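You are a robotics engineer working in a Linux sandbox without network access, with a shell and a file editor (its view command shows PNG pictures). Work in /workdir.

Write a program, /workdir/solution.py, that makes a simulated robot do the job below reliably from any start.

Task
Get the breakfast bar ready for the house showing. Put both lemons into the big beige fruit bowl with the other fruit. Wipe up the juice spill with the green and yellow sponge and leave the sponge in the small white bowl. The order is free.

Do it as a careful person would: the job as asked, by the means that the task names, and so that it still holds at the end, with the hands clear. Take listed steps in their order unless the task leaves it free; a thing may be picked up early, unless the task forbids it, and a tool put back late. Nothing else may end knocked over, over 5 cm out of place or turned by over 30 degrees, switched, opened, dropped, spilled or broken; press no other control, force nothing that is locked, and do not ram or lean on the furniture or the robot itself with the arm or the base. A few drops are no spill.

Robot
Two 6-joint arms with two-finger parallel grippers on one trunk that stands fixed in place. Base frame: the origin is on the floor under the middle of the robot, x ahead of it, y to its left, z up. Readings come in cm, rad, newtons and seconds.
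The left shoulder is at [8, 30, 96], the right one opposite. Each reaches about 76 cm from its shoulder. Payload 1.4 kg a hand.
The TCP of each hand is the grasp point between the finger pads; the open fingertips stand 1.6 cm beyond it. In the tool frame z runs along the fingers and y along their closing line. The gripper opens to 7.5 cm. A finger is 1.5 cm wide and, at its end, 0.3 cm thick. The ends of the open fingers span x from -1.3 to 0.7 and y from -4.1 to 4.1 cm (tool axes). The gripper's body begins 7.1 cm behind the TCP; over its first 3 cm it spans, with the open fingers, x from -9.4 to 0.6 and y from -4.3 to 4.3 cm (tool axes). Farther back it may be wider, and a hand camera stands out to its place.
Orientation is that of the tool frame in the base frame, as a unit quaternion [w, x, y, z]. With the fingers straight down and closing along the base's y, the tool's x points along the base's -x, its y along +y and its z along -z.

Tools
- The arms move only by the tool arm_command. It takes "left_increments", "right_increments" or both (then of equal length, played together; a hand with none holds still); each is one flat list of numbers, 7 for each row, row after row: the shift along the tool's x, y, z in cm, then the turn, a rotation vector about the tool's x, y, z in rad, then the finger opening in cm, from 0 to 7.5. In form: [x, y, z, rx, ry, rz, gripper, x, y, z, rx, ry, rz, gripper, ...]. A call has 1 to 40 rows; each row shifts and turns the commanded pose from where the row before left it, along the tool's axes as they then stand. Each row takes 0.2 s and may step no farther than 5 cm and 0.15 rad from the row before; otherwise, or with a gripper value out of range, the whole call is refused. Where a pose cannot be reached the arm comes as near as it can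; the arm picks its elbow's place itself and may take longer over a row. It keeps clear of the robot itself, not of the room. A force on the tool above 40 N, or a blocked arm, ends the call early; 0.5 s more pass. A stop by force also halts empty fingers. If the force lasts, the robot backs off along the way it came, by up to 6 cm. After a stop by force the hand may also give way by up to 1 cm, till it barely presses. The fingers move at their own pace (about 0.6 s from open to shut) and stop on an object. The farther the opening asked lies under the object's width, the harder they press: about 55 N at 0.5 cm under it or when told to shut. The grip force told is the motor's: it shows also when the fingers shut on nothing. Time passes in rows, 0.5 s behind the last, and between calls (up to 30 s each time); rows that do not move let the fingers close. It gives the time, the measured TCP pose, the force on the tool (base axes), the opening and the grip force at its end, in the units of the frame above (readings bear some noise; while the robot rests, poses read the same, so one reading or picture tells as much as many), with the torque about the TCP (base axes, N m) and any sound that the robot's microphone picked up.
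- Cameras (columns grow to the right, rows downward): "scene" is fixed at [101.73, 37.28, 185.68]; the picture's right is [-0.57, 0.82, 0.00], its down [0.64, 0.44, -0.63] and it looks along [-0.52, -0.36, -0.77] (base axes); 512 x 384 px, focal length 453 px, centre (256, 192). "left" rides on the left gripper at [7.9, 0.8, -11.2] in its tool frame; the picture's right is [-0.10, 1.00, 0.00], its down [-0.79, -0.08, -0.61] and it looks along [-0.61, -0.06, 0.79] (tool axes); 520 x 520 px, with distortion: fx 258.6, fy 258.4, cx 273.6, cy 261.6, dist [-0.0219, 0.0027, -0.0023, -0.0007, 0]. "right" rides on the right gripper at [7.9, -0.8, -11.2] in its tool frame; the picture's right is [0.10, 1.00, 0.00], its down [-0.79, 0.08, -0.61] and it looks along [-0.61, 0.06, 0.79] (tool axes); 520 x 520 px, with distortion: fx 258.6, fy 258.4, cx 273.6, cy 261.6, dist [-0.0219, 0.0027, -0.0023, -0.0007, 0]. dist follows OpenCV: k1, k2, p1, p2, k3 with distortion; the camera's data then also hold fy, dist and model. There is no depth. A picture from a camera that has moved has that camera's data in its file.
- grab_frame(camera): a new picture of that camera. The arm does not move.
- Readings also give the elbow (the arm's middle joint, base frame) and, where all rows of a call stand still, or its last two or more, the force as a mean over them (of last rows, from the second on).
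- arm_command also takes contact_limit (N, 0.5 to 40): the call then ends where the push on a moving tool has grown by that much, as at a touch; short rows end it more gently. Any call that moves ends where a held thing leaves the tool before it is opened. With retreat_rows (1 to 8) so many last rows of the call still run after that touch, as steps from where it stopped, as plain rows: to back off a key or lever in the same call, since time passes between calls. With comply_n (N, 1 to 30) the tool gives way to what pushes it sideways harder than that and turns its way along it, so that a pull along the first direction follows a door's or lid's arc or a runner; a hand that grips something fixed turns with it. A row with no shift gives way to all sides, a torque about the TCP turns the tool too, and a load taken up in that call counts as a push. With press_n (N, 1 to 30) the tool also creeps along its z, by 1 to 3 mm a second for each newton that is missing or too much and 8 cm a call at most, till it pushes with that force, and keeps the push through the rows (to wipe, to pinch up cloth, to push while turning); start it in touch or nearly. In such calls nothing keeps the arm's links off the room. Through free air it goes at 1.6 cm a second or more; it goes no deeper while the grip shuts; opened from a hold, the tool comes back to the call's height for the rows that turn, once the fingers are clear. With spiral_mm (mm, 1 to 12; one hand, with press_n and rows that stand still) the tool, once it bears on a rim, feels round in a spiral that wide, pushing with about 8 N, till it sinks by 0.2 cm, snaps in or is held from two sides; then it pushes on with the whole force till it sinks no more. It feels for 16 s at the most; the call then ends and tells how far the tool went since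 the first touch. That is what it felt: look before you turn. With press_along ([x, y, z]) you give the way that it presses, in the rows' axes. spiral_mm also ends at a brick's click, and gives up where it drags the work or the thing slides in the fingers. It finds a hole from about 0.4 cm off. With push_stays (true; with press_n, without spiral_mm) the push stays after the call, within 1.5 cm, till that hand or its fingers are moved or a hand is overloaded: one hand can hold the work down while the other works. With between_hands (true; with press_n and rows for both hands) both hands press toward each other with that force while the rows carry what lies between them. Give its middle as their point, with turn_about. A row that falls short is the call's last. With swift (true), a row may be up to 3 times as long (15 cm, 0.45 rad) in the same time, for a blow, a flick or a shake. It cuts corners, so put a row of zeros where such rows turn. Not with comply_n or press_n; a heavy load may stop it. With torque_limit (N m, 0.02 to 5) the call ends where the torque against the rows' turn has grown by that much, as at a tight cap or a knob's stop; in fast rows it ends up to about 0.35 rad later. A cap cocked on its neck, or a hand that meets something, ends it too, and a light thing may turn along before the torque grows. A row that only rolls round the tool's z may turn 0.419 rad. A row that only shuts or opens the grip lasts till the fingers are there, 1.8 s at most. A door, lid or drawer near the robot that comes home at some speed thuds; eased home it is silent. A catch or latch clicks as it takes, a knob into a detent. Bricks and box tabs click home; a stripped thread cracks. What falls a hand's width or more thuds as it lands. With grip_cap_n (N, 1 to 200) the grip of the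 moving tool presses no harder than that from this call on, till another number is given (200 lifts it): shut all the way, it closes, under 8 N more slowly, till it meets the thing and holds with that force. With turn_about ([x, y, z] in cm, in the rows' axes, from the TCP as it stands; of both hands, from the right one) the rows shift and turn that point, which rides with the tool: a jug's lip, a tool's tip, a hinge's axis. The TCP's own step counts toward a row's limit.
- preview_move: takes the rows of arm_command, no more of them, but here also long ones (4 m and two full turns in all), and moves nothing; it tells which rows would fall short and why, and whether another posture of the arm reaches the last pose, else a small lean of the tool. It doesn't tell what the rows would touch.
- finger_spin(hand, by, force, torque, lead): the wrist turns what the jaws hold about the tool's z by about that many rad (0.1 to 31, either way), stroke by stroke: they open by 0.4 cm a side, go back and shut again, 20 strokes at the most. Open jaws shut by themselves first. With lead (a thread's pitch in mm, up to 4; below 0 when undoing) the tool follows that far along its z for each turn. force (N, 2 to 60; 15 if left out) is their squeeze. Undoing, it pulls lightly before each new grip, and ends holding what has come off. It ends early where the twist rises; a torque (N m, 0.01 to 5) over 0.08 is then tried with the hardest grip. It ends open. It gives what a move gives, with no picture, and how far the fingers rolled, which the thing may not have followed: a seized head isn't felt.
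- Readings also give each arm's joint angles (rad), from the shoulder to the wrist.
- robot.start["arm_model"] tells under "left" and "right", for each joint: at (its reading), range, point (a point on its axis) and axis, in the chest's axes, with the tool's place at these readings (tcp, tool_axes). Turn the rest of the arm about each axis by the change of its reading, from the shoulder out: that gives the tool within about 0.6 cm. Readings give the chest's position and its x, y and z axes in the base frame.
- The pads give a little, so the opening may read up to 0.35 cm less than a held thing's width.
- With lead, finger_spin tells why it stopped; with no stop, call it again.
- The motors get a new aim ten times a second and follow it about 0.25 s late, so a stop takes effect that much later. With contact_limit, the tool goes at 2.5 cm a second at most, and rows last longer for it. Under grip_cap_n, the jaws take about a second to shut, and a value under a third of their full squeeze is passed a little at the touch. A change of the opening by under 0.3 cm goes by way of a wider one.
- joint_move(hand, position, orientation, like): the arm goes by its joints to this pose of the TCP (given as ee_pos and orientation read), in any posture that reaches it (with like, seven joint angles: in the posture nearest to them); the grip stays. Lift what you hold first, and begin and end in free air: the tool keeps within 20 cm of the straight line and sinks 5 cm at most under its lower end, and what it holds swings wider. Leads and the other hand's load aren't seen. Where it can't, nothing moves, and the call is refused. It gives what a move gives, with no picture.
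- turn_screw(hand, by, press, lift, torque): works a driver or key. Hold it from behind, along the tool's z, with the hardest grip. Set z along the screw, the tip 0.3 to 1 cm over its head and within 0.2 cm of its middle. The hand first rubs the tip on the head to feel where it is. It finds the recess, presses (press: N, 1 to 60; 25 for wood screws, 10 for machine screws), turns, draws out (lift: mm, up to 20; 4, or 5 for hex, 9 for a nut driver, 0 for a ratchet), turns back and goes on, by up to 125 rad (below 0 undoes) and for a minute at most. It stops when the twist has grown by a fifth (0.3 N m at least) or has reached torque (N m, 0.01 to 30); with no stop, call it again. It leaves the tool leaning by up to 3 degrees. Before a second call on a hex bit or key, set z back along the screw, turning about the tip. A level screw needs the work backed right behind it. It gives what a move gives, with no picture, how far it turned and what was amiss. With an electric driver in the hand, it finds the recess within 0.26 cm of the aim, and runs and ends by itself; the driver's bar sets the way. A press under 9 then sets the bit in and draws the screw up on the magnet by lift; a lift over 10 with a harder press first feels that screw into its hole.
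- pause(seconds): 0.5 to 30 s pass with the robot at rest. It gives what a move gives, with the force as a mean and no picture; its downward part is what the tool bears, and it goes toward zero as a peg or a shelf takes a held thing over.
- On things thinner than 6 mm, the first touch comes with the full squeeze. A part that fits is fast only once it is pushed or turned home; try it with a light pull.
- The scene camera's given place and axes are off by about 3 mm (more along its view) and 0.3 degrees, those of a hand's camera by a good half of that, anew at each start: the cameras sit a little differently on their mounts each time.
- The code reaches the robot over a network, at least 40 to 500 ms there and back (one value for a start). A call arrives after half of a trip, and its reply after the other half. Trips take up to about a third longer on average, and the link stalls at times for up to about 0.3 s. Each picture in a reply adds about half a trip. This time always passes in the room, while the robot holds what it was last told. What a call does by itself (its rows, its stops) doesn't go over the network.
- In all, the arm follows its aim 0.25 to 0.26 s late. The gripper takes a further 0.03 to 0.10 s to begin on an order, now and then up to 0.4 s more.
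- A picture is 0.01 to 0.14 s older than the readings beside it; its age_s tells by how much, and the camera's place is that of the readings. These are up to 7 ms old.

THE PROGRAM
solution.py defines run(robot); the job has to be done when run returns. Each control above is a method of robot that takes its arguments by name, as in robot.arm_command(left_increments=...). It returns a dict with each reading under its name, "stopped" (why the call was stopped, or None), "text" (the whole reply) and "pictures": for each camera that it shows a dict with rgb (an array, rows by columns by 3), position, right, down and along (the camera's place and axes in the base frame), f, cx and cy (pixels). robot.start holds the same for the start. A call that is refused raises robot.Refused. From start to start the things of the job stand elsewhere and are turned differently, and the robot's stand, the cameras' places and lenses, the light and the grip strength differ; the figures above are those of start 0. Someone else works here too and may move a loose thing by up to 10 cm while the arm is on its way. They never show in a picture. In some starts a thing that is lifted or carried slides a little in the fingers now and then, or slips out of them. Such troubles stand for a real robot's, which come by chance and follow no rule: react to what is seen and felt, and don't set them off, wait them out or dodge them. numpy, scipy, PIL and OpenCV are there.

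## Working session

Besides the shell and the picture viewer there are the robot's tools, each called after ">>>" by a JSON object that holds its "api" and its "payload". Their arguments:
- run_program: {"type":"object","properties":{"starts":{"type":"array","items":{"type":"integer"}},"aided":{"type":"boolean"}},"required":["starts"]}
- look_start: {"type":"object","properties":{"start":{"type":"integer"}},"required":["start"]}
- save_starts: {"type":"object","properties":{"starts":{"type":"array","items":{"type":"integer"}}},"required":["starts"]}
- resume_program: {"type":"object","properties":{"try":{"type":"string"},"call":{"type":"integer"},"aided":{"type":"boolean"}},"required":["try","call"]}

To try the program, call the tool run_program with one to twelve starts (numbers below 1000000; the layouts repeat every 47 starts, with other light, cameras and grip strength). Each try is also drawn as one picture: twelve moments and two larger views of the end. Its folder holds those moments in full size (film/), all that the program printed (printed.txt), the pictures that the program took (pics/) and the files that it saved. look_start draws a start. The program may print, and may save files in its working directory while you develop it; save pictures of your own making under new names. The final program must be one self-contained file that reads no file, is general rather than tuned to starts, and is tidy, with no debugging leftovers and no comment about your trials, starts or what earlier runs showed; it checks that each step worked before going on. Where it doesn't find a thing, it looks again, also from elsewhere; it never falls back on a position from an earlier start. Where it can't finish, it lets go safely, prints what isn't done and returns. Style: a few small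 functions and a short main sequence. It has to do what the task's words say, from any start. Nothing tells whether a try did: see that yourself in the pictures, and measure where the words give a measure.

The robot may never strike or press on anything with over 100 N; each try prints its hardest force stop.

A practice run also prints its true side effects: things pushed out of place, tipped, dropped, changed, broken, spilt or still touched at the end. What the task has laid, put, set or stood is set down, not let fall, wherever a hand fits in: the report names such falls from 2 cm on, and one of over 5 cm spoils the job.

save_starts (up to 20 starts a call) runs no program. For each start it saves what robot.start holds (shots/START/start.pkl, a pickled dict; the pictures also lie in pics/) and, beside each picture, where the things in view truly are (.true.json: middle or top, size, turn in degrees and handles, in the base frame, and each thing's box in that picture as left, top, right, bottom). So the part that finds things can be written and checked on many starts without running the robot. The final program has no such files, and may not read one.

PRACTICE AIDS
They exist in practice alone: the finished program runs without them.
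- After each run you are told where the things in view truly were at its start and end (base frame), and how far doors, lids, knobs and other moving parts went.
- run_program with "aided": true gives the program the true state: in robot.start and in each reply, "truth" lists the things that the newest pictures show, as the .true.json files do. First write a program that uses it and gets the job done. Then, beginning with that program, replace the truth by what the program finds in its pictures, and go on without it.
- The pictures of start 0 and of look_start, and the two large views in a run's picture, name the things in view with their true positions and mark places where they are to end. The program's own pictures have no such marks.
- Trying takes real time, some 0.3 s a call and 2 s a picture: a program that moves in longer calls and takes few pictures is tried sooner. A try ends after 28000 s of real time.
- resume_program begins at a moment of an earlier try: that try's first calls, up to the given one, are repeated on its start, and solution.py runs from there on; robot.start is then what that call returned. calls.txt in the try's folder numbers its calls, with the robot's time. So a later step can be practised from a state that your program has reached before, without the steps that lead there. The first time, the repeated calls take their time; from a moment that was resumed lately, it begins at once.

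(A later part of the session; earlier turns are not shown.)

```bash
cd /workdir; sed -n 420,800p dev/main.py
```

```text
        return turn("Z", np.arctan2(y, x))

    def attitudes(self, point, step):
        """Tool axes to try at a point: leaning outward, leaning aside and rolled."""
        angles = grid(-np.arange(0, 1.4, step / 2), span(0.75, step), span(2, step))
        return self.facing(point) @ turn("YXZ", angles) @ FINGERS_DOWN

    def load(self):
        return placed(self.hold, self.held.balls) if self.held else np.zeros((0, 4))

    def limbs(self, q):
        """Balls that fill the upper arm and the forearm, six each, and the wrist's motor."""
        shoulder, elbow, root, wrist, _, motor = links(q + self.errors[:6]) + self.base + self.errors[6:9]
        middles = np.stack([*np.linspace(shoulder, elbow, 6), *np.linspace(root, wrist, 6), motor], -2)
        return np.insert(middles, 3, 4, -1)

    def body(self, poses, *carried):
        """Balls that fill the forearm and what it carries, by default the hand and its load, at tool poses."""
        carried = np.vstack(carried or [hand_balls(self.opening), self.load()])
        return np.concatenate([self.limbs(self.joints(poses))[..., -5:, :], placed(poses, carried)], -2)

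    def waypoints(self, path, step=3.0):
        """Joint angles from the present ones on through a path, at most a step and one row's turn apart."""
        points = [self.q]
        for goal in path:
            shifts, turns = increments(np.linspace(points[-1], goal, 9))
            count = 8 * max(norm(shifts, axis=1).max() / step, norm(turns, axis=1).max() / 0.135)
            points += list(np.linspace(points[-1], goal, int(count) + 2)[1:])
        return np.array(points)

    def rows(self, points):
        return {self.name + "_increments": np.insert(np.hstack(increments(points)), 6, self.grip, 1).ravel().tolist()}

    def send(self, points):
        """Move through waypoints; where a twitch of the fingers or a near miss ends the move, give the one to go on with."""
        reply = self.robot.arm_command(**self.rows(points))
        stop = reply["stopped"]
        self.read(self.robot.pause(seconds=1.5) if stop else reply)
        if self.held and not self.gripping:
            name, self.held = self.held.name, None
            self.bar.last_seen[name].insert(0, np.append(self.tool()[:2, 3], TOP))
            raise Trouble(f"the {name} slipped out of the fingers")
        trifle = re.search(r"row (\d+).*(?:left the tool|(short by 0\.))", stop or reply["text"])
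        if not trifle and (stop or "out of reach" in reply["text"]):
            raise Trouble(stop or "a pose was out of reach")
        return int(trifle[1]) + bool(trifle[2]) if trifle else None

    def follow(self, path, step=3.0):
        points = self.waypoints(path, step)
        for _ in range(30):
            row = self.send(points[:41])
            points = self.waypoints(points[row:], step) if row else points[40:]
            if len(points) < 2:
                return
        raise Trouble("the arm keeps being stopped")

        self.grip = opening
        self.robot.arm_command(**self.rows(np.array([self.q, self.q])), grip_cap_n=30)
        self.read(self.robot.pause(seconds=1.0))

    def reach(self, goal, limit=9.0, step=1.0):
        """Go straight to a near pose, and aim again while the soft joints miss it by less than a limit."""
        q = np.minimum(self.joints(goal), JOINT_MAX)
        for gain in (1, 0.8, 0.8):
            self.follow([self.q + gain * (q - self.q)], step)
            miss = norm((goal - self.tool())[:3, 3])
            if not 0.2 + 0.03 * limit < miss < limit:
                break
        return miss

    def travel(self, goal):
        """Go to a pose by the best of many candidate paths: short, clear of everything, a load over the counter."""
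        random = np.random.default_rng(0)
        ends = np.array([self.q, self.joints(goal)])
        detours = random.normal([0, -0.2, -0.1, 0, 0, 0], [0.15, 0.25, 0.3, 0.25, 0.1, 0.1], (300, 2, 6))
        vias = ends + random.uniform(0, 0.4, (300, 2, 1)) * (ends[::-1] - ends) + detours * np.linspace([[0]], [[1.3]], 300)
        corners = np.insert(vias.clip(JOINT_MIN + 0.06, JOINT_MAX - 0.06), [0, 2], ends, 1)
        poses = self.tool(np.linspace(corners[:, :-1], corners[:, 1:], 14, axis=2).reshape(300, -1, 6))
        balls = self.body(poses)
        gaps = self.bar.clearance(balls)
        tolls = 1 + lack(gaps, 3.5) ** 2 + 0.5 * lack(self.bar.headroom(balls), 1) + 100 * ~self.reaches(poses, 0)
        if self.held:
            tolls += 0.3 * lack(self.bar.inland(poses[..., :3, 3]), 10)
        lengths = norm(np.diff(balls[..., :3], axis=1), axis=-1).max(-1)
        costs = (lengths * tolls[:, 1:]).sum(1) + barred(gaps.min(1) < min(gaps[0, 0], gaps[0, -1], 1.5) - 0.3)
        self.follow(corners[cheapest(costs, "there is no clear way for the arm")[0], 1:])
        self.errors[12:] = 0

    def rise(self):
        """Bring a hand that hangs beside the counter up above it, with a step aside if it is cramped."""
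        if self.tool()[2, 3] > TOP + 8:
            return
        for ahead, outward in grid([0, 2, 4], [0, 4, 8, -4]):
            aside = pose([ahead, outward * self.side, 0]) @ self.tool()
            axes = turn("ZY", grid(self.joints(aside)[:1], -np.arange(0.1, 1, 0.1))) @ FINGERS_DOWN
            above = pose([*aside[:2, 3], TOP + 11], axes)
            path = [self.joints(aside), self.joints(above[self.reaches(above).argmax()])]
            if "fall short" not in self.robot.preview_move(**self.rows(self.waypoints(path)))["text"]:
                return self.follow(path)
        raise Trouble(f"the {self.name} hand cannot be raised")

    def back_off(self):
        """Draw back from whatever is close, and open an empty hand."""
        if self.bar.clearance(self.body(self.tool())) < 2.5:
            self.reach(backed(self.tool(), 5))
        if not self.held and self.grip < OPEN:
            self.set_grip(OPEN)

    def park(self):
        rest = np.array([0.25 * self.side, -0.25, 1.45, 1.35, 0, 0])
        if norm(self.q - rest) > 0.15:
            self.travel(self.tool(rest))

    def look(self):
        """A hand picture whose camera pose, like the arm's model, is corrected by the counter's grain."""
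        self.read(self.robot.pause(seconds=0.5))
        view = View(self.robot.grab_frame(camera=self.name)["pictures"][self.name])
        mount = np.linalg.inv(pose(self.base) @ forward(self.q)) @ view.pose
        prior, spread = self.errors * (np.arange(18) < 12), block_diag(self.doubt, np.diag(JOINT_PLAY) ** 2)
        weights = np.linalg.inv(np.linalg.cholesky(spread))

        def misfit(errors, points, pixels):
            self.errors = errors.copy()
            view.pose = self.tool() @ pose(errors[9:12]) @ mount
            return np.r_[weights @ (errors - prior), 0.25 * (view.project(points) - pixels).ravel()]

        view.pose = self.tool() @ pose(prior[9:12]) @ mount
        view.blank_out(placed(self.tool(), hand_balls(self.opening)))
        for search in (14, 6) if self.calibrated else (52, 10):
            match = match_grain(self.bar, view, search) if view.eye[2] > TOP + 12 else None
            if match:
                fit = least_squares(misfit, self.errors, args=match, x_scale="jac")
                misfit(fit.x, *match)
                self.doubt = np.linalg.inv(fit.jac.T @ fit.jac)[:12, :12]
                note("calib", len(match[0]), 4 * fit.fun[18:].std(), norm(fit.fun[:18]))
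        return view

    def viewpoints(self, point, radius):
        """Tool poses that show the surroundings of a point, the sides they look from, and their costs."""
        aims = unit(grid([0.1, -0.1] if self.held else [-0.1, -0.35], span(0.4, 0.2), [1])) * [[[20]], [[27]], [[35]]]
        poses = (pose(point, self.attitudes(point, 0.28))[:, None] @ pose(-CAMERA - aims.reshape(-1, 3))).reshape(-1, 4, 4)
        poses, ring = poses[self.reaches(poses)], point + radius * RING[::6] + 0.1 * UP
        eyes = placed(poses, CAMERA[None])
        sides, rays = unit(eyes[:, 0] - point), (ring - eyes) @ poses[:, :3, :3] @ turn("Y", -0.66)
        up, across = rays[..., 0] / rays[..., 2], rays[..., 1] / rays[..., 2]
        framed = (up > (0.42 if self.held else 0.1)) & (up < 0.94) & (abs(across) < 0.85)
        costs = 1.5 * (self.bar.hides(eyes, ring) | ~framed).mean(1) - sides[:, 2]
        if self.held:
            costs += 0.1 * lack(self.bar.inland(poses[:, :3, 3]), 8) + 2 * lack(poses[:, 2, :3] @ self.hold[:3, 2], 1)
        return poses, sides, costs

    def look_at(self, point, radius, count):
        """Pictures from above of what lies within a radius of a point, each from another side."""
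        poses, sides, costs = self.viewpoints(point, radius)
        q, views = self.joints(poses), []
        for _ in range(count):
            order = cheapest(costs + 0.05 * norm(q - self.q, axis=1), "there is no place to look from")[:3000]
            balls = self.body(poses[order])
            chosen = order[np.minimum(self.bar.clearance(balls), self.bar.headroom(balls) + 2).clip(max=4).argmax()]
            note("look", point, "side", sides[chosen], costs[chosen])
            self.travel(poses[chosen])
            views.append(self.look().blank_out(placed(self.tool(), self.load() + [0, 0, 0, 0.4])))
            costs += 1.5 * lack(norm(sides - sides[chosen], axis=1), 0.6)
        return views


def increments(path):
    """The tool's own shifts and turns from each set of joint angles to the next."""
    poses = forward(path)
    moves = np.linalg.inv(poses[:-1]) @ poses[1:]
    return moves[:, :3, 3].round(4), Rotation.from_matrix(moves[:, :3, :3]).as_rotvec().round(6)


# ---------------------------------------------------------------- finding things

def bar_grid(heights, step):
    return grid(np.arange(20, 95, step), span(85, step), np.add(TOP, heights))


def share(bar, views, mask, points):
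    """Of the views that see each point, the share that shows it in a thing's colour."""
    hits = np.array([view.at(view.masks[mask], points) for view in views])
    result, some = np.zeros(points.shape[:-1]), hits.any(0)
    seen = np.array([view.sees(bar, points[some]) & ~view.at(view.masks["glare"] & ~view.masks[mask], points[some])
                     for view in views])
    result[some] = (hits[:, some] & seen).sum(0) / np.maximum(seen.sum(0), 1)
    return result


def densest(points, radius, least):
    """The points within a radius of where they lie densest; none if fewer than the least crowd there."""
    distances = cdist(points[::10], points)
    crowds = (distances < 2.5).sum(1)
    return points[distances[crowds.argmax()] < radius] if crowds.max(initial=0) >= least else points[:0]


def find_rim(views, name, feet, known):
    """The foot of a dish whose rim shows as a round edge about its colour, or None; its known place is preferred."""
    radius, height = WALLS[name][-1]
    for _ in range(2):
        inner = feet[:, None] + 0.8 * radius * RING[::4] + height * UP
        colour = (sum(view.at(view.masks[name] & view.free, inner).sum(1) for view in views)
                  / (1 + sum(view.at(view.free, inner).sum(1) for view in views)))
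        feet, colour = feet[colour > 0.25], colour[colour > 0.25]
        if not len(feet):
            return None
        rims = feet[:, None] + radius * RING + height * UP
        seen = np.array([view.at(view.free, rims) for view in views])
        scores = ((seen * [view.edge_fit(rims) for view in views]).sum((0, 2)) / (10 + seen.sum((0, 2)))
                  + 0.3 * colour + 0.2 * (norm(feet - known, axis=1) < 2))
        foot = feet[scores.argmax()]
        feet = (feet[np.argsort(scores)[-40:], None] + grid(span(0.6, 0.2), span(0.6, 0.2), [0])).reshape(-1, 3)
    note("dish", name, foot, scores.max(), len(views))
    return foot if scores.max() > (0.6 if name == "fruit bowl" else 0.68) else None


def find_dish(bar, views, name, within=np.inf):
    """Note where a dish stands, within a distance of its known place; give its foot as a list of one or none."""
    feet, known = bar_grid([0], 1.0), bar.dishes.get(name, np.inf)
    foot = find_rim(views, name, feet[norm(feet - known, axis=1) <= within], known)
    if foot is None:
        return []
    if norm(foot - known) > 2 or (len(views) > 2 and name != "fruit bowl"):  # few views or a wavy rim blur small shifts
        bar.dishes[name] = foot
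        if name == "fruit bowl":
            bar.fruit, bar.laid = bar.fruit[:0], []
    return [bar.dishes[name]]


def find_balls(bar, views, mask, middles, radius, least_score):
    """Middles of round things, picked from candidates by their colour and their outline in all views."""
    middles = middles[share(bar, views, mask, middles) > 0.6]
    votes, counts = np.zeros(len(middles)), 6
    for view in views:
        sight = unit(middles - view.eye)[:, None]
        across = unit(np.cross(sight, view.pose[:3, 0]))
        ring = radius * (RING[::2, :1] * across + RING[::2, 1:2] * np.cross(sight, across))
        outline, inner = middles[:, None] + ring, middles[:, None] + 0.8 * ring
        seen = view.sees(bar, outline)
        votes = votes + (seen * (view.edge_fit(outline) - 1.5 * ~view.at(view.masks[mask], inner))).sum(1)
        counts = counts + seen.sum(1)
    scores, found = votes / counts, []
    eyes = np.array([[view.eye] for view in views])
    unclaimed = np.array([view.sees(bar, middles) & view.at(view.masks[mask], middles) for view in views])
    while scores.max(initial=-np.inf) > least_score:
        found.append(middles[scores.argmax()])
        note("ball", mask, found[-1], scores.max())
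        unclaimed &= norm(np.cross(unit(middles - eyes), found[-1] - eyes), axis=-1) > 3.8
        scores[(norm(middles - found[-1], axis=1) < 1.7 * radius) | ~unclaimed.any(0)] = -np.inf
    return np.reshape(found, (-1, 3))


def fit_outline(bar, views, shape, guesses, play, others=(), tolerance=0.35):
    """The pose, near one of the guesses, at which a shape fills its outline in all views; or None.

    play is how freely it may shift and turn about its own axes; others are the middles of its likes.
    """
    middle, outlines = guesses[0][:3, 3], []
    for view in views:
        mask = view.masks[shape.name]
        pixels = np.argwhere(mask & ~ndimage.binary_erosion(mask) & (view.free > 0))[::2, ::-1].astype(float)
        rays = view.rays(pixels)
        misses = np.array([norm(np.cross(point - view.eye, rays), axis=1) for point in [middle, *others]])
        points = view.eye + rays * norm(middle - view.eye)
        keep = ((misses[0] < norm(shape.skin, axis=1).max() + 1.5) & (misses.argmin(0) == 0)
                & ~bar.hides(view.eye, points + 0.15 * (points - middle) * [1, 1, 0]))
        outlines.append((view, pixels[keep] @ RING[:, :2].T, (middle - view.eye) @ view.pose[:3, 2] / view.lens[0, 0]))
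    if sum(len(extents) for _, extents, _ in outlines) < 20:
        return None

    sight = unit(middle - views[0].eye) * (len(views) == 1)  # a single view tells little about depth

    def moved(x, guess):
        shift = guess[:3, :3] @ (x[:3] * play[:3])
        return pose(shift - sight * (shift @ sight)) @ guess @ pose([0, 0, 0], Rotation.from_rotvec(x[3:] * play[3:]).as_matrix())

    def misfit(x, guess):
        skin = placed(moved(x, guess), shape.skin)
        return np.concatenate([0.3 * x] + [scale * (0.5 + (extents - (view.project(skin) @ RING[:, :2].T).max(0)).max(1))
                                           for view, extents, scale in outlines])

    fits = [least_squares(misfit, np.zeros(6), args=(guess,), loss="soft_l1", f_scale=0.1, max_nfev=30) for guess in guesses]
    fit, guess = min(zip(fits, guesses), key=lambda pair: pair[0].cost)
    note("fit", shape.name, moved(fit.x, guess)[:3, 3], moved(fit.x, guess)[:3, 0], len(fit.fun), np.percentile(abs(fit.fun), [50, 70, 90]), fit.x * play)
    return moved(fit.x, guess) if np.percentile(abs(fit.fun), 70) < tolerance else None


def find_lemons(bar, views):
    """Poses of the lemons that lie on the counter or on the plate."""
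    middles = bar_grid([2.9, 3.6], 0.5)
    middles = find_balls(bar, views, "lemon", middles[~bar.inside("fruit bowl", middles + 2 * UP)], 3.0, 0.1)[:2]
    fits = [fit_outline(bar, views, lemon_shape(), pose(middle, turn("Z", [[0], [1], [2]])), [2, 2, 1, 0.01, 0.3, 2],
                        np.delete(middles, i, 0)) for i, middle in enumerate(middles)]
    return [pose(middle) if fit is None else fit for middle, fit in zip(middles, fits)]


def find_sponge(bar, views):
    """The pose of the sponge, on whichever side it lies on the counter or in the small bowl, as a list of one or none."""
    for view in views:
        view.blank_out(np.vstack([bar.fruit] + [[*lemon[:3, 3], 4.2] for lemon in bar.loose["lemon"]]))
    points = bar_grid([2 * SPONGE_HALF[2]], 0.4)
    points = points[(bar.inland(points) > -3) & ~bar.inside("fruit bowl", points + UP)]
    if "small bowl" in bar.dishes:
        points[bar.inside("small bowl", points + 9 * UP), 2] += 2.4
    points = densest(points[share(bar, views, "sponge", points) > 0.6], 7, 50)
    if not len(points):
        return []
    (x, y), (length, width), angle = cv2.minAreaRect(points[:, :2].astype(np.float32))
    sides = turn("ZXZ", grid([np.radians(angle + 90 * (width > length))], [0, np.pi / 2], [0, 1, 2]))
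    guesses = pose(grid([x], [y], np.median(points[:, 2]) + (abs(sides[:, 2]) - 2 * UP) @ SPONGE_HALF), sides)
    fit = fit_outline(bar, views, sponge_shape(SPONGE_HALF), guesses, [2, 2, 1, 0.1, 0.1, 0.5])
    sponge, bar.shapes["sponge"] = upright(guesses[0] if fit is None else fit)
    return [sponge]


def upright(sponge):
    """The sponge's pose and shape, with its axes renamed so that z points up."""
    upward = abs(sponge[2, :3]).argmax()
    order = [*np.delete([0, 1, 2], upward), upward]
    along, up = sponge[:3, order[0]], sponge[:3, upward] * np.sign(sponge[2, upward])
    return pose(sponge[:3, 3], np.array([along, np.cross(up, along), up]).T), sponge_shape(SPONGE_HALF[order])


def wet_points(bar, views, mask):
    """Points of the counter that have the colour of juice."""
    points = bar_grid([0], 0.3)
    points = points[bar.inland(points) > 5]
    return points[share(bar, views, mask, points) > 0.45]


def juice_left(bar):
    """Points about the wiped spill that still look wet or can't be seen; at first even a faint smear counts."""
    wiped = np.vstack(bar.wiped)
    for count in (2, 5):
        views = bar.look_at(wiped.mean(0), radius=6, count=count)
        for view in views:
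            view.free[view.masks["sponge"] | view.masks["glare"] & ~view.masks["spill"]] = 0
        unseen = ~np.any([view.sees(bar, bar.spill) for view in views], 0)
        if not unseen.any():
            break
    wet = wet_points(bar, views, "smear" if len(bar.wiped) <= 3 else "spill")
    note("left over", unseen.sum(), len(wet), (cdist(wet, wiped).min(1) < 4).sum())
    return np.vstack([bar.spill[unseen], wet[cdist(wet, wiped).min(1) < 4]])


def find(bar, views, name):
    """Note a thing where the pictures show it; give its places."""
    if name in WALLS:
        places = find_dish(bar, views, name)
    elif name in bar.loose:
        bar.loose[name] = (find_lemons if name == "lemon" else find_sponge)(bar, views)
        places = [at[:3, 3] for at in bar.loose[name]]
    else:
        bar.spill = densest(wet_points(bar, views, name), 12, 60)
        places = [bar.spill.mean(0)] if len(bar.spill) else []
        note("spill", len(bar.spill), places, np.ptp(bar.spill, axis=0) if places else "")
    bar.last_seen[name] = places
    return places


def search(bar, name, count=2):
    """Pictures close on a thing: look where it was last seen or seems to be, then all over the bar."""
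    elsewhere = sorted(grid([48, 68], span(50, 25), [TOP]), key=lambda point: norm(point - bar.arm.base))
    places, visited = [*bar.last_seen.get(name, []), *elsewhere], []
    while places:
        place = places.pop(0)
        if sum(norm(place - other) < 4 for other in visited) < 2:
            visited.append(place)
            views = bar.look_at(place + (0.6 * WALLS[name][-1, 1] * UP if name in WALLS else 0), count=count)
            found = find(bar, views, name)
            if any(norm(point - place) < 7 for point in found):
                return views
            places[:0] = found
    raise Missing(f"no {name} is to be seen")


def rest_heights(bar, points, radius, fruit):
    """Where a ball let down at each point first touches the fruit bowl or the fruit."""
    radii, heights = np.arange(0, WALLS["fruit bowl"][-1, 0], 0.1), np.arange(25, 0, -0.1)
    touching = wall_distance("fruit bowl", grid(radii, [0], heights)).reshape(len(radii), -1) < radius
```

```bash
cd /workdir; sed -n 800,1190p dev/main.py
```

```text
    touching = wall_distance("fruit bowl", grid(radii, [0], heights)).reshape(len(radii), -1) < radius
    rest = TOP + np.interp(norm(points[:, :2] - bar.dishes["fruit bowl"][:2], axis=1), radii, heights[touching.argmax(1)])
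    for ball in fruit:
        room = (ball[3] + radius) ** 2 - norm(points[:, :2] - ball[:2], axis=1) ** 2
        rest = np.maximum(rest, np.where(room > 0, ball[2] + np.sqrt(room.clip(0)), 0))
    return np.c_[points[:, :2], rest]


def find_fruit(bar, views):
    """Note the fruit in the fruit bowl; give the number of lemons among it."""
    spots = bar.dishes["fruit bowl"] + grid(span(14, 0.4), span(14, 0.4), [0])
    spots = spots[norm(spots - bar.dishes["fruit bowl"], axis=1) < 14]
    layers = (rest_heights(bar, spots, LEMON_RADIUS, []) + np.arange(-0.5, 12, 0.5)[:, None, None] * UP).reshape(-1, 3)
    lemons = find_balls(bar, views, "lemon", layers[layers[:, 2] < TOP + 18], 3.0, 0.0)[:2]
    layers = (rest_heights(bar, spots, FRUIT_RADIUS, []) + span(0.7, 0.7)[:, None, None] * UP).reshape(-1, 3)
    others = find_balls(bar, views, "fruit", layers[cdist(layers, lemons).min(1, initial=99) > 5.5], FRUIT_RADIUS, 0.12)
    before = bar.fruit[bar.fruit[:, 3] == FRUIT_RADIUS, :3]
    hidden = before[cdist(before, np.vstack([others, lemons])).min(1, initial=99) > 5.5]
    bar.fruit = np.vstack([np.insert(np.vstack([others, hidden]), 3, FRUIT_RADIUS, 1), np.insert(lemons, 3, 3.3, 1)])
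    return len(lemons)


def count_lemons(bar):
    """The number of lemons in the fruit bowl; where a laid one is missed, look closer and keep its place free."""
    count = find_fruit(bar, search(bar, "fruit bowl"))
    for place in bar.laid:
        if count < len(bar.laid):
            count = find_fruit(bar, bar.look_at(place, radius=3))
    if count < len(bar.laid):
        bar.fruit = np.vstack([bar.fruit, np.insert(bar.laid, 3, LEMON_RADIUS, 1)])
    return count


# ---------------------------------------------------------------- planning

def roomiest(arm, poses, costs, opening, trouble, load=None):
    """Of tool poses with their costs, the best that the hand can go into and out of."""
    order = cheapest(costs + barred(~arm.reaches(poses) | ~arm.reaches(backed(poses, 7))), trouble)
    totals = np.full(len(poses), np.inf)
    for part in np.array_split(order, len(order) // 1000 + 1)[:40]:
        if costs[part[0]] < totals.min():
            ways = ways_in(poses[part])
            gaps = arm.bar.clearance(arm.body(ways, hand_balls(opening))).min(0)
            totals[part] = costs[part] + 3 * lack(gaps, 1) ** 2 + barred(gaps < -0.2)
            if load is not None:
                gaps = arm.bar.clearance(placed(ways, load)).min(0)
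                totals[part] += 5 * lack(gaps, 0) ** 2 + barred(gaps < -0.5)
    best = cheapest(totals, trouble)[0]
    note("plan", costs[best], totals[best], poses[best, :3, 3], "y", poses[best, :3, 1], "z", poses[best, :3, 2], "gap", arm.bar.clearance(placed(poses[best], hand_balls(opening))))
    return poses[best]


def lemon_grasp(arm, lemon):
    """The grasp across a lemon's waist that has the most room."""
    poses = pose(lemon[:3, 3], arm.attitudes(lemon[:3, 3], 0.1)) @ pose([0.3, 0, 0])
    closing = poses[:, :3, 1]
    costs = (12 * (closing @ lemon[:3, 0]) ** 2 + 6 * closing[:, 2] ** 2 + 2 * (poses[:, 2, 2] + 0.85) ** 2
             + 0.1 * arm.joints(poses)[:, 5] ** 2)
    return roomiest(arm, poses, costs + barred(costs > 6), OPEN, "there is no way to grip the lemon")


def fruit_hollows(bar):
    """The places between the fruit where a lemon would come to rest below the bowl's rim."""
    steps = span(14.5, 0.25)
    rests = rest_heights(bar, bar.dishes["fruit bowl"] + grid(steps, steps, [0]), LEMON_RADIUS, bar.fruit)
    heights = rests[:, 2].reshape(len(steps), -1)
    return rests[(heights == ndimage.minimum_filter(heights, 17)).ravel() & (rests[:, 2] < TOP + 14.5)]


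def lemon_release(arm):
    """The tool pose that brings the held lemon as deep into a low hollow as the hand fits."""
    hollows = fruit_hollows(arm.bar)
    hollows = hollows[np.argsort(norm(hollows - arm.base, axis=1))[:8]]
    note("hollows", (hollows - arm.bar.dishes["fruit bowl"]).round(1).tolist())

    def best_of(aims, attitudes):
        poses = pose(aims[:, None], attitudes) @ pose(-arm.hold[:3, 3])
        costs = ((1.5 * cdist(aims, hollows) ** 2 + 0.3 * (hollows[:, 2] - TOP - 11) ** 2).min(1, keepdims=True)
                 + 4 * poses[..., 2, 1] ** 2 + 2 * (poses[..., 2, :3] @ arm.hold[:3, 0]) ** 2)
        level = abs(poses[..., 2, 1]) < 0.6
        return roomiest(arm, poses[level], costs[level], loosened(arm), "there is no room in the fruit bowl", arm.load())

    shifts, nudges = grid(span(0.8, 0.8), span(0.8, 0.8), [0.1, 0.6, 1.1, 1.6, 2.2, 3]), grid(*3 * [span(1, 0.5)])
    rough = best_of(np.vstack(hollows[:, None] + shifts), arm.attitudes(arm.bar.dishes["fruit bowl"], 0.25))
    return best_of((rough @ arm.hold)[:3, 3] + 0.6 * (nudges - UP), rough[:3, :3] @ turn("XYZ", 0.15 * nudges))


def zigzag(arm, hold, heading):
    """Tool poses that lead the sponge flat to and fro over the spill, as near as the room allows, and their cost."""
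    spill, sponge = arm.bar.spill, arm.bar.shapes["sponge"]
    sway = 1.4 if len(arm.bar.wiped) < 2 else 0  # room for the fingers to stray, given up for a stubborn rest
    balls = np.vstack([hand_balls(sponge.grip + sway), placed(hold, sponge.balls)])
    frame = pose(spill.mean(0), arm.facing(spill.mean(0)) @ turn("Z", heading))
    low, high = np.percentile(placed(np.linalg.inv(frame), spill), [0, 100], axis=0)
    size = np.maximum((high - low) / 2 + [0, 0.7, 0], [3, 2, 0])
    lanes = np.linspace(-1, 1, 2 + int(1.4 * size[1] / sponge.half[1]))
    aims = (low + high) / 2 + size * [(end * (-1) ** i, lane, 0) for i, lane in enumerate(lanes) for end in (-1, 0, 1)]

    def tools(spots):
        return frame @ pose(spots) @ np.linalg.inv(hold)

    steps = span(10, 0.7)
    spots = grid(steps, steps, sponge.half[2:])
    gaps = arm.bar.clearance(arm.body(tools(spots), balls), floor=False)
    free = (gaps > 0.7) & arm.reaches(tools(spots), 0.5) & arm.reaches(backed(tools(spots), 7), 0.5)
    costs = (3 * (((spots - aims[:, None]) / sponge.half)[..., :2] ** 4).sum(-1) + 0.5 * lack(gaps, 2) ** 2
             + barred(~main_parts(free.reshape(len(steps), -1), 0.5).ravel()))
    corners = spots[costs.argmin(1)]
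    between = arm.bar.clearance(arm.body(tools(np.linspace(corners[:-1], corners[1:], 8)), balls), floor=False)
    return tools(corners), costs.min(1).mean() + 0.2 * heading ** 2 + barred(between.min() < 0.2)


def strokes(arm, hold):
    """The cheapest zigzag of all headings, and its cost."""
    return min((zigzag(arm, hold, heading) for heading in span(1.2, 0.15)), key=lambda plan: plan[1])


def sponge_holds(arm):
    """Poses of the sponge in the tool frame, for grips with more and more lean, and the cost of wiping with each."""
    leans = np.arange(0.2, 1.0, 0.06)
    heights = arm.bar.shapes["sponge"].half[2] - 2.25 + 1.6 * np.cos(leans) + 0.7 * np.sin(leans)
    holds = np.linalg.inv(pose(heights[:, None] * UP, turn("Y", -leans[:, None]) @ FINGERS_DOWN))
    return holds, np.array([strokes(arm, hold)[1] if len(arm.bar.spill) else 0 for hold in holds])


def sponge_grasp(arm, sponge):
    """The grasp from which the sponge can also be led flat over the spill, or else the surest one."""
    holds, wiping = sponge_holds(arm)
    camera_heights = placed(np.linalg.inv(holds), CAMERA[None])[:, 0, 2] + arm.bar.shapes["sponge"].half[2]
    costs = (holds[:, 2, 2] + 0.85) ** 2 + 0.3 * lack(camera_heights, 6) ** 2 + wiping.clip(max=wiping.min() + 6)
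    turns = grid([0, np.pi], span(0.2, 0.1), span(0.2, 0.1))
    poses = sponge @ pose([0, 0, 0], turn("ZXZ", turns))[:, None] @ np.linalg.inv(holds)
    costs = costs + 60 * norm(turns[:, 1:], axis=1, keepdims=True) ** 2
    return roomiest(arm, poses.reshape(-1, 4, 4), costs.ravel(), OPEN, "there is no way to grip the sponge")


def sponge_rest(arm, wanted):
    """The tool pose that lays the held sponge on a dry, roomy spot where it can be taken with the wanted hold."""
    bar, spots = arm.bar, bar_grid(arm.held.half[2:], 2.0)
    spots = spots[(bar.inland(spots) > 7) & (cdist(spots, bar.spill).min(1) > 7), None]
    places = pose(spots, arm.facing(bar.spill.mean(0)) @ turn("Z", span(0.6, 0.3)[:, None])).reshape(-1, 4, 4)
    ways = ways_in(places @ np.linalg.inv(wanted))
    gaps = bar.clearance(arm.body(ways, hand_balls(OPEN), placed(wanted, arm.held.balls)), floor=False).min(0)
    costs = lack(gaps, 3) + 0.1 * norm((places - arm.taken_at)[:, :3, 3], axis=1) + barred(~arm.reaches(ways).all(0))
    return roomiest(arm, places @ np.linalg.inv(arm.hold), costs, loosened(arm), "there is no room to lay the sponge")


def sponge_release(arm):
    """The tool pose that lays the held sponge flat and low into the small bowl."""
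    foot = arm.bar.dishes["small bowl"]
    shifts = grid(span(1, 1), span(1, 1), arm.held.half[2] + np.arange(2.4, 5, 0.5))[:, None]
    poses = pose(foot + shifts, arm.attitudes(foot, 0.2)) @ pose(-arm.hold[:3, 3])
    costs = shifts[..., 2] + 0.4 * norm(shifts[..., :2], axis=-1) ** 2 - 3 * (poses[..., 2, :3] @ arm.hold[:3, 2]) ** 2
    level = abs(poses[..., 2, 1]) < 0.3
    return roomiest(arm, poses[level], costs[level], loosened(arm), "there is no room in the small bowl", arm.load())


def loosened(arm):
    """The opening that just frees the held thing."""
    return min(OPEN, arm.opening + (1.2 if arm.held.name == "lemon" else 3.5))


# ---------------------------------------------------------------- taking and setting down

def check_bowls(arm, view):
    """Trouble if a hand's picture and the scene camera show that a bowl has been moved."""
    bar = arm.bar
    views = [view.blank_out(placed(arm.tool(), arm.load())), bar.scene_view()]
    for name, foot in list(bar.dishes.items()):
        if name != "plate" and find_dish(bar, views, name, within=13) and norm(bar.dishes[name] - foot) > 2:
            bar.last_seen[name] = [bar.dishes[name]]
            raise Trouble(f"the {name} is no longer where it was")


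def approach(arm, goal):
    """Stop short of a pose, and check from there how the load sits and where the bowls stand."""
    stops = np.array([backed(goal, distance) for distance in (7, 10)])
    gaps = arm.bar.clearance(arm.body(stops))
    arm.travel(stops[(gaps.clip(0, 3) * arm.reaches(stops)).argmax()])
    view = arm.look()
    if arm.held:
        seen = fit_outline(arm.bar, [view], arm.held, [arm.tool() @ arm.hold], [0.5, 0.5, 0.5, 0.01, 0.05, 0.05], tolerance=0.17)
        if seen is not None:
            note("hold", arm.hold[:3, 3], (np.linalg.inv(arm.tool()) @ seen)[:3, 3])
            arm.hold[[0, 2], 3] = (np.linalg.inv(arm.tool()) @ seen)[[0, 2], 3]
    check_bowls(arm, view)
    return view


def squared(hold):
    """A thing's pose in the tool frame once the pads have centred it and set it square."""
    return pose(hold[:3, 3] * [1, 0, 1], turn("Y", np.arctan2(hold[0, 2], hold[2, 2])))


def take(arm, shape, thing, grasp, play):
    """Come up to a thing, aim again by the hand camera, grip it and lift it."""
    others = [other[:3, 3] for other in arm.bar.loose[shape.name]]
    arm.bar.last_seen[shape.name] = [thing[:3, 3], *others]
    arm.bar.use(arm)
    for distance in (3.2, 0):
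        view = approach(arm, grasp) if distance else arm.look()
        seen = fit_outline(arm.bar, [view], shape, [thing], play, others)
        if seen is None or norm((seen - thing)[:3, 3]) > 1.5:
            raise Trouble(f"the {shape.name} is no longer where it was")
        thing, grasp = seen, pose((seen - thing)[:3, 3]) @ grasp
        if arm.reach(backed(grasp, distance), limit=2 + distance / 4) > 1.1:
            raise Trouble(f"the hand is held up on its way to the {shape.name}")
    arm.set_grip(shape.grip)
    if not arm.gripping:
        arm.set_grip(OPEN)
        raise Trouble(f"the fingers missed the {shape.name}")
    arm.held, arm.hold, arm.taken_at = shape, squared(np.linalg.inv(arm.tool()) @ thing), grasp
    arm.bar.last_seen[shape.name] = others
    arm.reach(backed(grasp, 7))


def take_lemon(bar):
    """Pick up the nearest lemon that a hand can grip."""
    find(bar, search(bar, "lemon", 3), "plate")
    lemons = bar.loose["lemon"]
    choices = [(arm, lemon) for arm in bar.arms for lemon in lemons]
    for arm, lemon in sorted(choices, key=lambda choice: norm(choice[1][:3, 3] - choice[0].base)):
        bar.loose["lemon"] = [other for other in lemons if other is not lemon]
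        try:
            grasp = lemon_grasp(arm, lemon)
        except Trouble:
            continue
        return take(arm, bar.shapes["lemon"], lemon, grasp, [0.3, 0.3, 0.3, 0.01, 0.02, 0.02])
    raise Trouble("neither hand can grip the lemon")


def take_sponge(bar):
    search(bar, "sponge")
    sponge = bar.loose["sponge"].pop()
    goal = bar.spill.mean(0) if len(bar.spill) else bar.dishes["small bowl"]
    arm = min(bar.arms, key=lambda arm: max(norm(goal - arm.base), norm(sponge[:3, 3] - arm.base)))
    take(arm, bar.shapes["sponge"], sponge, sponge_grasp(arm, sponge), [0.3, 0.3, 0.3, 0.003, 0.003, 0.02])


def set_down(arm, release):
    """Lower the held thing in short, watched steps to where a tool pose was to bring it, let go and draw back."""
    planned = arm.hold[:3, 3].copy()
    approach(arm, release)
    release = release @ pose(planned - arm.hold[:3, 3])
    for distance in (7, 5.5, 4, 2.5):
        miss = arm.reach(backed(release, distance), limit=3)
        check_bowls(arm, arm.look())
        if miss > max(1.5, 5.5 - distance):
            raise Trouble(f"the {arm.held.name} is held up on its way down")
    arm.reach(release, limit=1.8, step=0.5)
    opening, arm.held = loosened(arm), None
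    arm.set_grip(opening)
    arm.reach(backed(release, 7))
    arm.set_grip(OPEN)


def give_up_poor_hold(arm, cost):
    """If another hold would wipe at a much lower cost, lay the sponge down to be taken anew."""
    holds, costs = sponge_holds(arm)
    if cost >= costs.min() + POOR_HOLD:
        rest = sponge_rest(arm, holds[costs.argmin()])
        set_down(arm, rest)
        arm.bar.last_seen["sponge"] = [rest[:3, 3]]
        raise Trouble("the spill cannot be reached with this hold")


def wipe(arm, depth):
    """Lead the held sponge over the spill and back again; the soft arm presses it by aiming a depth too low."""
    path, cost = strokes(arm, arm.hold)
    note("strokes", np.arccos(-arm.hold[2, 2]), cost, path[0, :3, 1], str((placed(path, arm.hold[None, :3, 3])[:, 0, :2] - arm.bar.spill.mean(0)[:2]).round(1).tolist()).replace(" ", ""))
    if cost >= POOR_HOLD:
        give_up_poor_hold(arm, cost)
    first = arm.bar.clearance(arm.body(ways_in(path)), floor=False).min(0).clip(max=2.5).argmax()
    start, pressed = path[first], pose(-depth * UP) @ [*path[first:], *path[::-1], *path[:first + 1]]
    approach(arm, start)
    arm.reach(backed(start, 2), limit=3)
    check_bowls(arm, arm.look())
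    arm.bar.wiped.append(arm.bar.spill)
    arm.follow(arm.joints(np.array([start, *pressed, start, backed(start, 7)])), step=1.2)


# ---------------------------------------------------------------- the job
# Each step looks at how things stand, and either says that it is done or does one round of work.

def get_ready(bar):
    """Raise the hands, calibrate each on its side of the fruit bowl, and note what stands where."""
    find(bar, [bar.scene], "fruit bowl")
    for arm in bar.arms:
        arm.rise()
    if not find(bar, [bar.scene, bar.scene_view()], "fruit bowl"):
        search(bar, "fruit bowl")
    views = []
    for arm in bar.arms:
        bar.use(arm)
        views += arm.look_at(bar.dishes["fruit bowl"] + [-8, 30 * arm.side, 0], 12, 3)
    views.append(bar.scene_view())
    for name in ("small bowl", "plate", "lemon", "sponge", "spill"):
        find(bar, views, name)
    if not all(arm.calibrated for arm in bar.arms):
        raise Trouble("a hand camera cannot make out the counter")
    if "small bowl" not in bar.dishes:
        with suppress(Missing):
            search(bar, "small bowl")
    bar.floor = TOP
    return True


def put_away_lemons(bar):
    count = count_lemons(bar)
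    if not bar.arm.held:
        if count == 2 and not any(find(bar, bar.look_at(place), "lemon") for place in bar.last_seen["lemon"]):
            return True
        take_lemon(bar)
    release = lemon_release(bar.arm)
    set_down(bar.arm, release)
    bar.laid = [(release @ bar.arm.hold)[:3, 3], *bar.laid[:1]]
    return False


def wipe_up_spill(bar):
    if bar.wiped:
        bar.spill = juice_left(bar)
        if len(bar.spill) < (4 if len(bar.wiped) > 1 else 1):
            return True
    elif not bar.arm.held:
        search(bar, "spill")
    search(bar, "small bowl")
    if not bar.arm.held:
        take_sponge(bar)
    wipe(bar.arm, min(1.2 + len(bar.wiped), 3.5))
    return False


def put_away_sponge(bar):
    bar.spill = bar.spill[:0]
    views = search(bar, "small bowl")
    if not bar.arm.held:
        if any(bar.inside("small bowl", place) and place[2] < TOP + 7 for place in find(bar, views, "sponge")):
            return True
        take_sponge(bar)
    set_down(bar.arm, sponge_release(bar.arm))
    return False


def free_hands(bar):
    """Put back what a hand still holds, and draw both hands away from the things."""
    if bar.arm.held:
        set_down(bar.arm, bar.arm.taken_at)
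    for arm in bar.arms:
        arm.park()
    return True


def persist(bar, step, rounds=12):
    """Repeat a step till it is done; after trouble the working hand first backs off."""
    troubled = False
    while rounds > 0:
        rounds -= 1
        try:
            note("=====", step.__name__)
            if troubled:
                troubled = False
                with suppress(Trouble):
                    bar.arm.back_off()
            if step(bar):
                return True
        except (Trouble, bar.robot.Refused, ValueError, LookupError, cv2.error) as trouble:
            print("Trouble:", trouble)
            note("" if isinstance(trouble, Trouble) else __import__("traceback").format_exc())
            troubled = True
            rounds -= 4 if isinstance(trouble, Missing) else 0
    return False


def run(robot):
    bar = Bar(robot)
    ready = persist(bar, get_ready, 3)
    lemons = ready and persist(bar, put_away_lemons)
    free = persist(bar, free_hands, 3)
    spill = ready and free and persist(bar, wipe_up_spill)
    sponge = ready and free and persist(bar, put_away_sponge)
    free = persist(bar, free_hands, 3)
    parts = {"both lemons in the fruit bowl": lemons, "spill wiped up": spill,
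             "sponge in the small bowl": sponge, "hands clear": free}
    for part, done in parts.items():
        print("Done:" if done else "NOT DONE:", part)
```

```bash
cd /workdir; ls runs | tail -30; for d in runs/050_*; do echo $d $(grep -E "Trouble|NOT DONE|left over" $d/printed.txt|tr '\n' ';'); grep -E "hollows|^plan|dish fruit" $d/printed.txt | cut -c1-260 | head -60; done
```

```text
043_start154772
043_start167144
043_start195335
043_start357641
043_start35917
043_start36158
043_start466992
043_start610887
043_start629911
043_start762503
044_start31
044_start32
044_start33
044_start34
044_start35
044_start36
044_start37
044_start38
044_start39
044_start40
044_start41
044_start42
045_start32
046_start32
047_start32
048_start32
049_start32
050_start32
050_start33
050_start34
runs/050_start32 Trouble: the lemon is no longer where it was;Trouble: the lemon is no longer where it was; left over 0 0 0;
    dish fruit bowl [67.   5.8 92.5] 0.99 1
    dish fruit bowl [67.   5.8 92.5] 1.27 2
    dish fruit bowl [67.4  5.4 92.5] 0.94 3
    dish fruit bowl [66.8  5.6 92.5] 1.1 2
    dish fruit bowl [67.2  5.6 92.5] 1.02 3
    dish fruit bowl [67.   5.8 92.5] 1.09 2
    dish fruit bowl [67.   5.6 92.5] 1.02 3
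    dish fruit bowl [67.   5.8 92.5] 1.12 2
    hollows [[-10.2, 7.0, 11.3], [-11.8, -1.5, 10.5], [2.5, 10.2, 8.6], [0.5, 0.2, 10.3], [-3.2, -11.8, 11.0], [9.8, -0.5, 7.9], [7.8, -6.5, 8.1]]
    dish fruit bowl [67.2  5.6 92.5] 1.06 2
    dish fruit bowl [67.2  5.6 92.5] 1.12 2
    dish fruit bowl [67.2  5.8 92.5] 1.08 2
    dish fruit bowl [67.2  5.8 92.5] 1.01 2
    dish fruit bowl [67.2  6.  92.5] 1.0 2
    dish fruit bowl [67.   5.6 92.5] 1.01 3
    dish fruit bowl [66.6  5.6 92.5] 1.14 2
    hollows [[-12.0, -1.8, 10.9], [-6.8, 11.8, 13.5], [2.8, 10.2, 8.7], [0.0, -0.5, 10.3], [-3.2, -11.8, 11.0], [9.8, -0.5, 7.9], [7.8, -6.5, 8.1]]
    dish fruit bowl [67.   5.6 92.5] 1.16 2
    dish fruit bowl [67.   5.8 92.5] 1.15 2
    dish fruit bowl [67.   5.8 92.5] 1.14 2
    dish fruit bowl [66.8  5.6 92.5] 1.11 2
    dish fruit bowl [67.   5.6 92.5] 1.07 2
    dish fruit bowl [66.8  5.8 92.5] 0.98 3
    dish fruit bowl [66.8  6.  92.5] 1.03 2
    dish fruit bowl [67.   5.6 92.5] 1.06 2
    dish fruit bowl [66.8  5.8 92.5] 1.1 2
    dish fruit bowl [67.   5.6 92.5] 1.09 2
    dish fruit bowl [67.   5.8 92.5] 1.09 2
    dish fruit bowl [66.8  5.6 92.5] 1.02 2
    dish fruit bowl [67.2  5.8 92.5] 0.94 2
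    dish fruit bowl [66.8  5.8 92.5] 0.95 2
runs/050_start33 left over 0 47 0;
    dish fruit bowl [68.4  2.  92.5] 0.78 1
    dish fruit bowl [68.4  2.  92.5] 1.03 2
    dish fruit bowl [67.8  2.6 92.5] 0.82 3
    dish fruit bowl [68.4  2.  92.5] 0.89 2
    hollows [[-11.0, 7.2, 13.0], [-12.8, -0.8, 11.9], [1.0, 10.5, 8.8], [-0.5, 0.0, 10.1], [-5.0, -11.0, 10.8], [9.5, 0.5, 7.5], [6.5, -6.8, 7.4], [6.8, -6.5, 7.4]]
    dish fruit bowl [67.8  2.4 92.5] 0.87 2
    dish fruit bowl [67.8  2.  92.5] 0.84 2
    dish fruit bowl [68.2  2.6 92.5] 0.83 2
    dish fruit bowl [68.8  2.4 92.5] 0.82 2
    dish fruit bowl [67.2  3.4 92.5] 0.79 2
    dish fruit bowl [68.   1.2 92.5] 0.8 3
    dish fruit bowl [68.   2.2 92.5] 0.99 2
    hollows [[-12.8, -0.8, 11.9], [1.2, 10.8, 9.0], [-0.5, 0.8, 9.9], [-4.8, -11.0, 10.7], [9.5, 0.5, 7.5], [6.5, -6.8, 7.4], [6.8, -6.5, 7.4]]
    dish fruit bowl [68.   3.  92.5] 0.95 2
    dish fruit bowl [68.   2.  92.5] 0.93 2
    dish fruit bowl [67.8  3.2 92.5] 0.93 2
    dish fruit bowl [68.2  2.8 92.5] 0.93 2
    dish fruit bowl [68.4  2.6 92.5] 0.86 2
    dish fruit bowl [67.6  3.  92.5] 0.82 3
    dish fruit bowl [68.4  2.2 92.5] 0.78 2
    dish fruit bowl [68.4  2.2 92.5] 0.78 2
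    dish fruit bowl [67.8  2.  92.5] 0.87 2
    dish fruit bowl [68.6  2.  92.5] 0.98 2
    dish fruit bowl [68.6  2.  92.5] 0.97 2
    dish fruit bowl [68.4  2.2 92.5] 0.99 2
    dish fruit bowl [68.4  2.2 92.5] 0.99 2
    dish fruit bowl [68.4  2.2 92.5] 0.99 2
runs/050_start34 left over 0 42 0;
    dish fruit bowl [67.6  6.4 92.5] 0.82 1
    dish fruit bowl [67.6  6.4 92.5] 1.09 2
    dish fruit bowl [67.   6.8 92.5] 0.82 3
    dish fruit bowl [67.6  6.4 92.5] 0.94 2
    hollows [[-10.5, 7.8, 12.6], [-12.5, -1.5, 11.6], [1.8, 10.7, 9.1], [-0.2, -0.5, 10.2], [-4.2, -11.5, 11.1], [9.5, 0.0, 7.5], [7.0, -7.0, 7.9]]
    dish fruit bowl [67.6  6.6 92.5] 0.89 2
    dish fruit bowl [67.4  6.8 92.5] 0.89 2
    dish fruit bowl [67.4  6.8 92.5] 0.88 2
    dish fruit bowl [67.6  6.4 92.5] 0.87 2
    dish fruit bowl [67.8  6.2 92.5] 0.86 2
    dish fruit bowl [67.8  6.6 92.5] 0.85 3
    dish fruit bowl [68.2  6.4 92.5] 0.97 2
    hollows [[-12.2, -1.5, 11.2], [2.2, 10.5, 8.9], [-0.2, -0.2, 10.1], [-4.0, -11.5, 11.0], [9.5, -0.5, 7.5], [7.2, -6.8, 7.9]]
    dish fruit bowl [67.2  7.  92.5] 0.99 2
    dish fruit bowl [67.6  6.6 92.5] 1.01 2
    dish fruit bowl [67.8  6.  92.5] 0.98 2
    dish fruit bowl [67.8  6.2 92.5] 0.99 2
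    dish fruit bowl [68.4  6.6 92.5] 0.89 2
    dish fruit bowl [68.   7.  92.5] 0.83 3
    dish fruit bowl [67.2  7.  92.5] 0.8 2
    dish fruit bowl [68.2  6.4 92.5] 0.88 2
    dish fruit bowl [68.2  6.4 92.5] 0.92 2
    dish fruit bowl [68.2  6.4 92.5] 0.99 2
    dish fruit bowl [68.2  6.4 92.5] 0.99 2
    dish fruit bowl [68.2  6.4 92.5] 0.99 2
    dish fruit bowl [68.2  6.4 92.5] 0.99 2
    dish fruit bowl [68.2  6.4 92.5] 0.98 2
```

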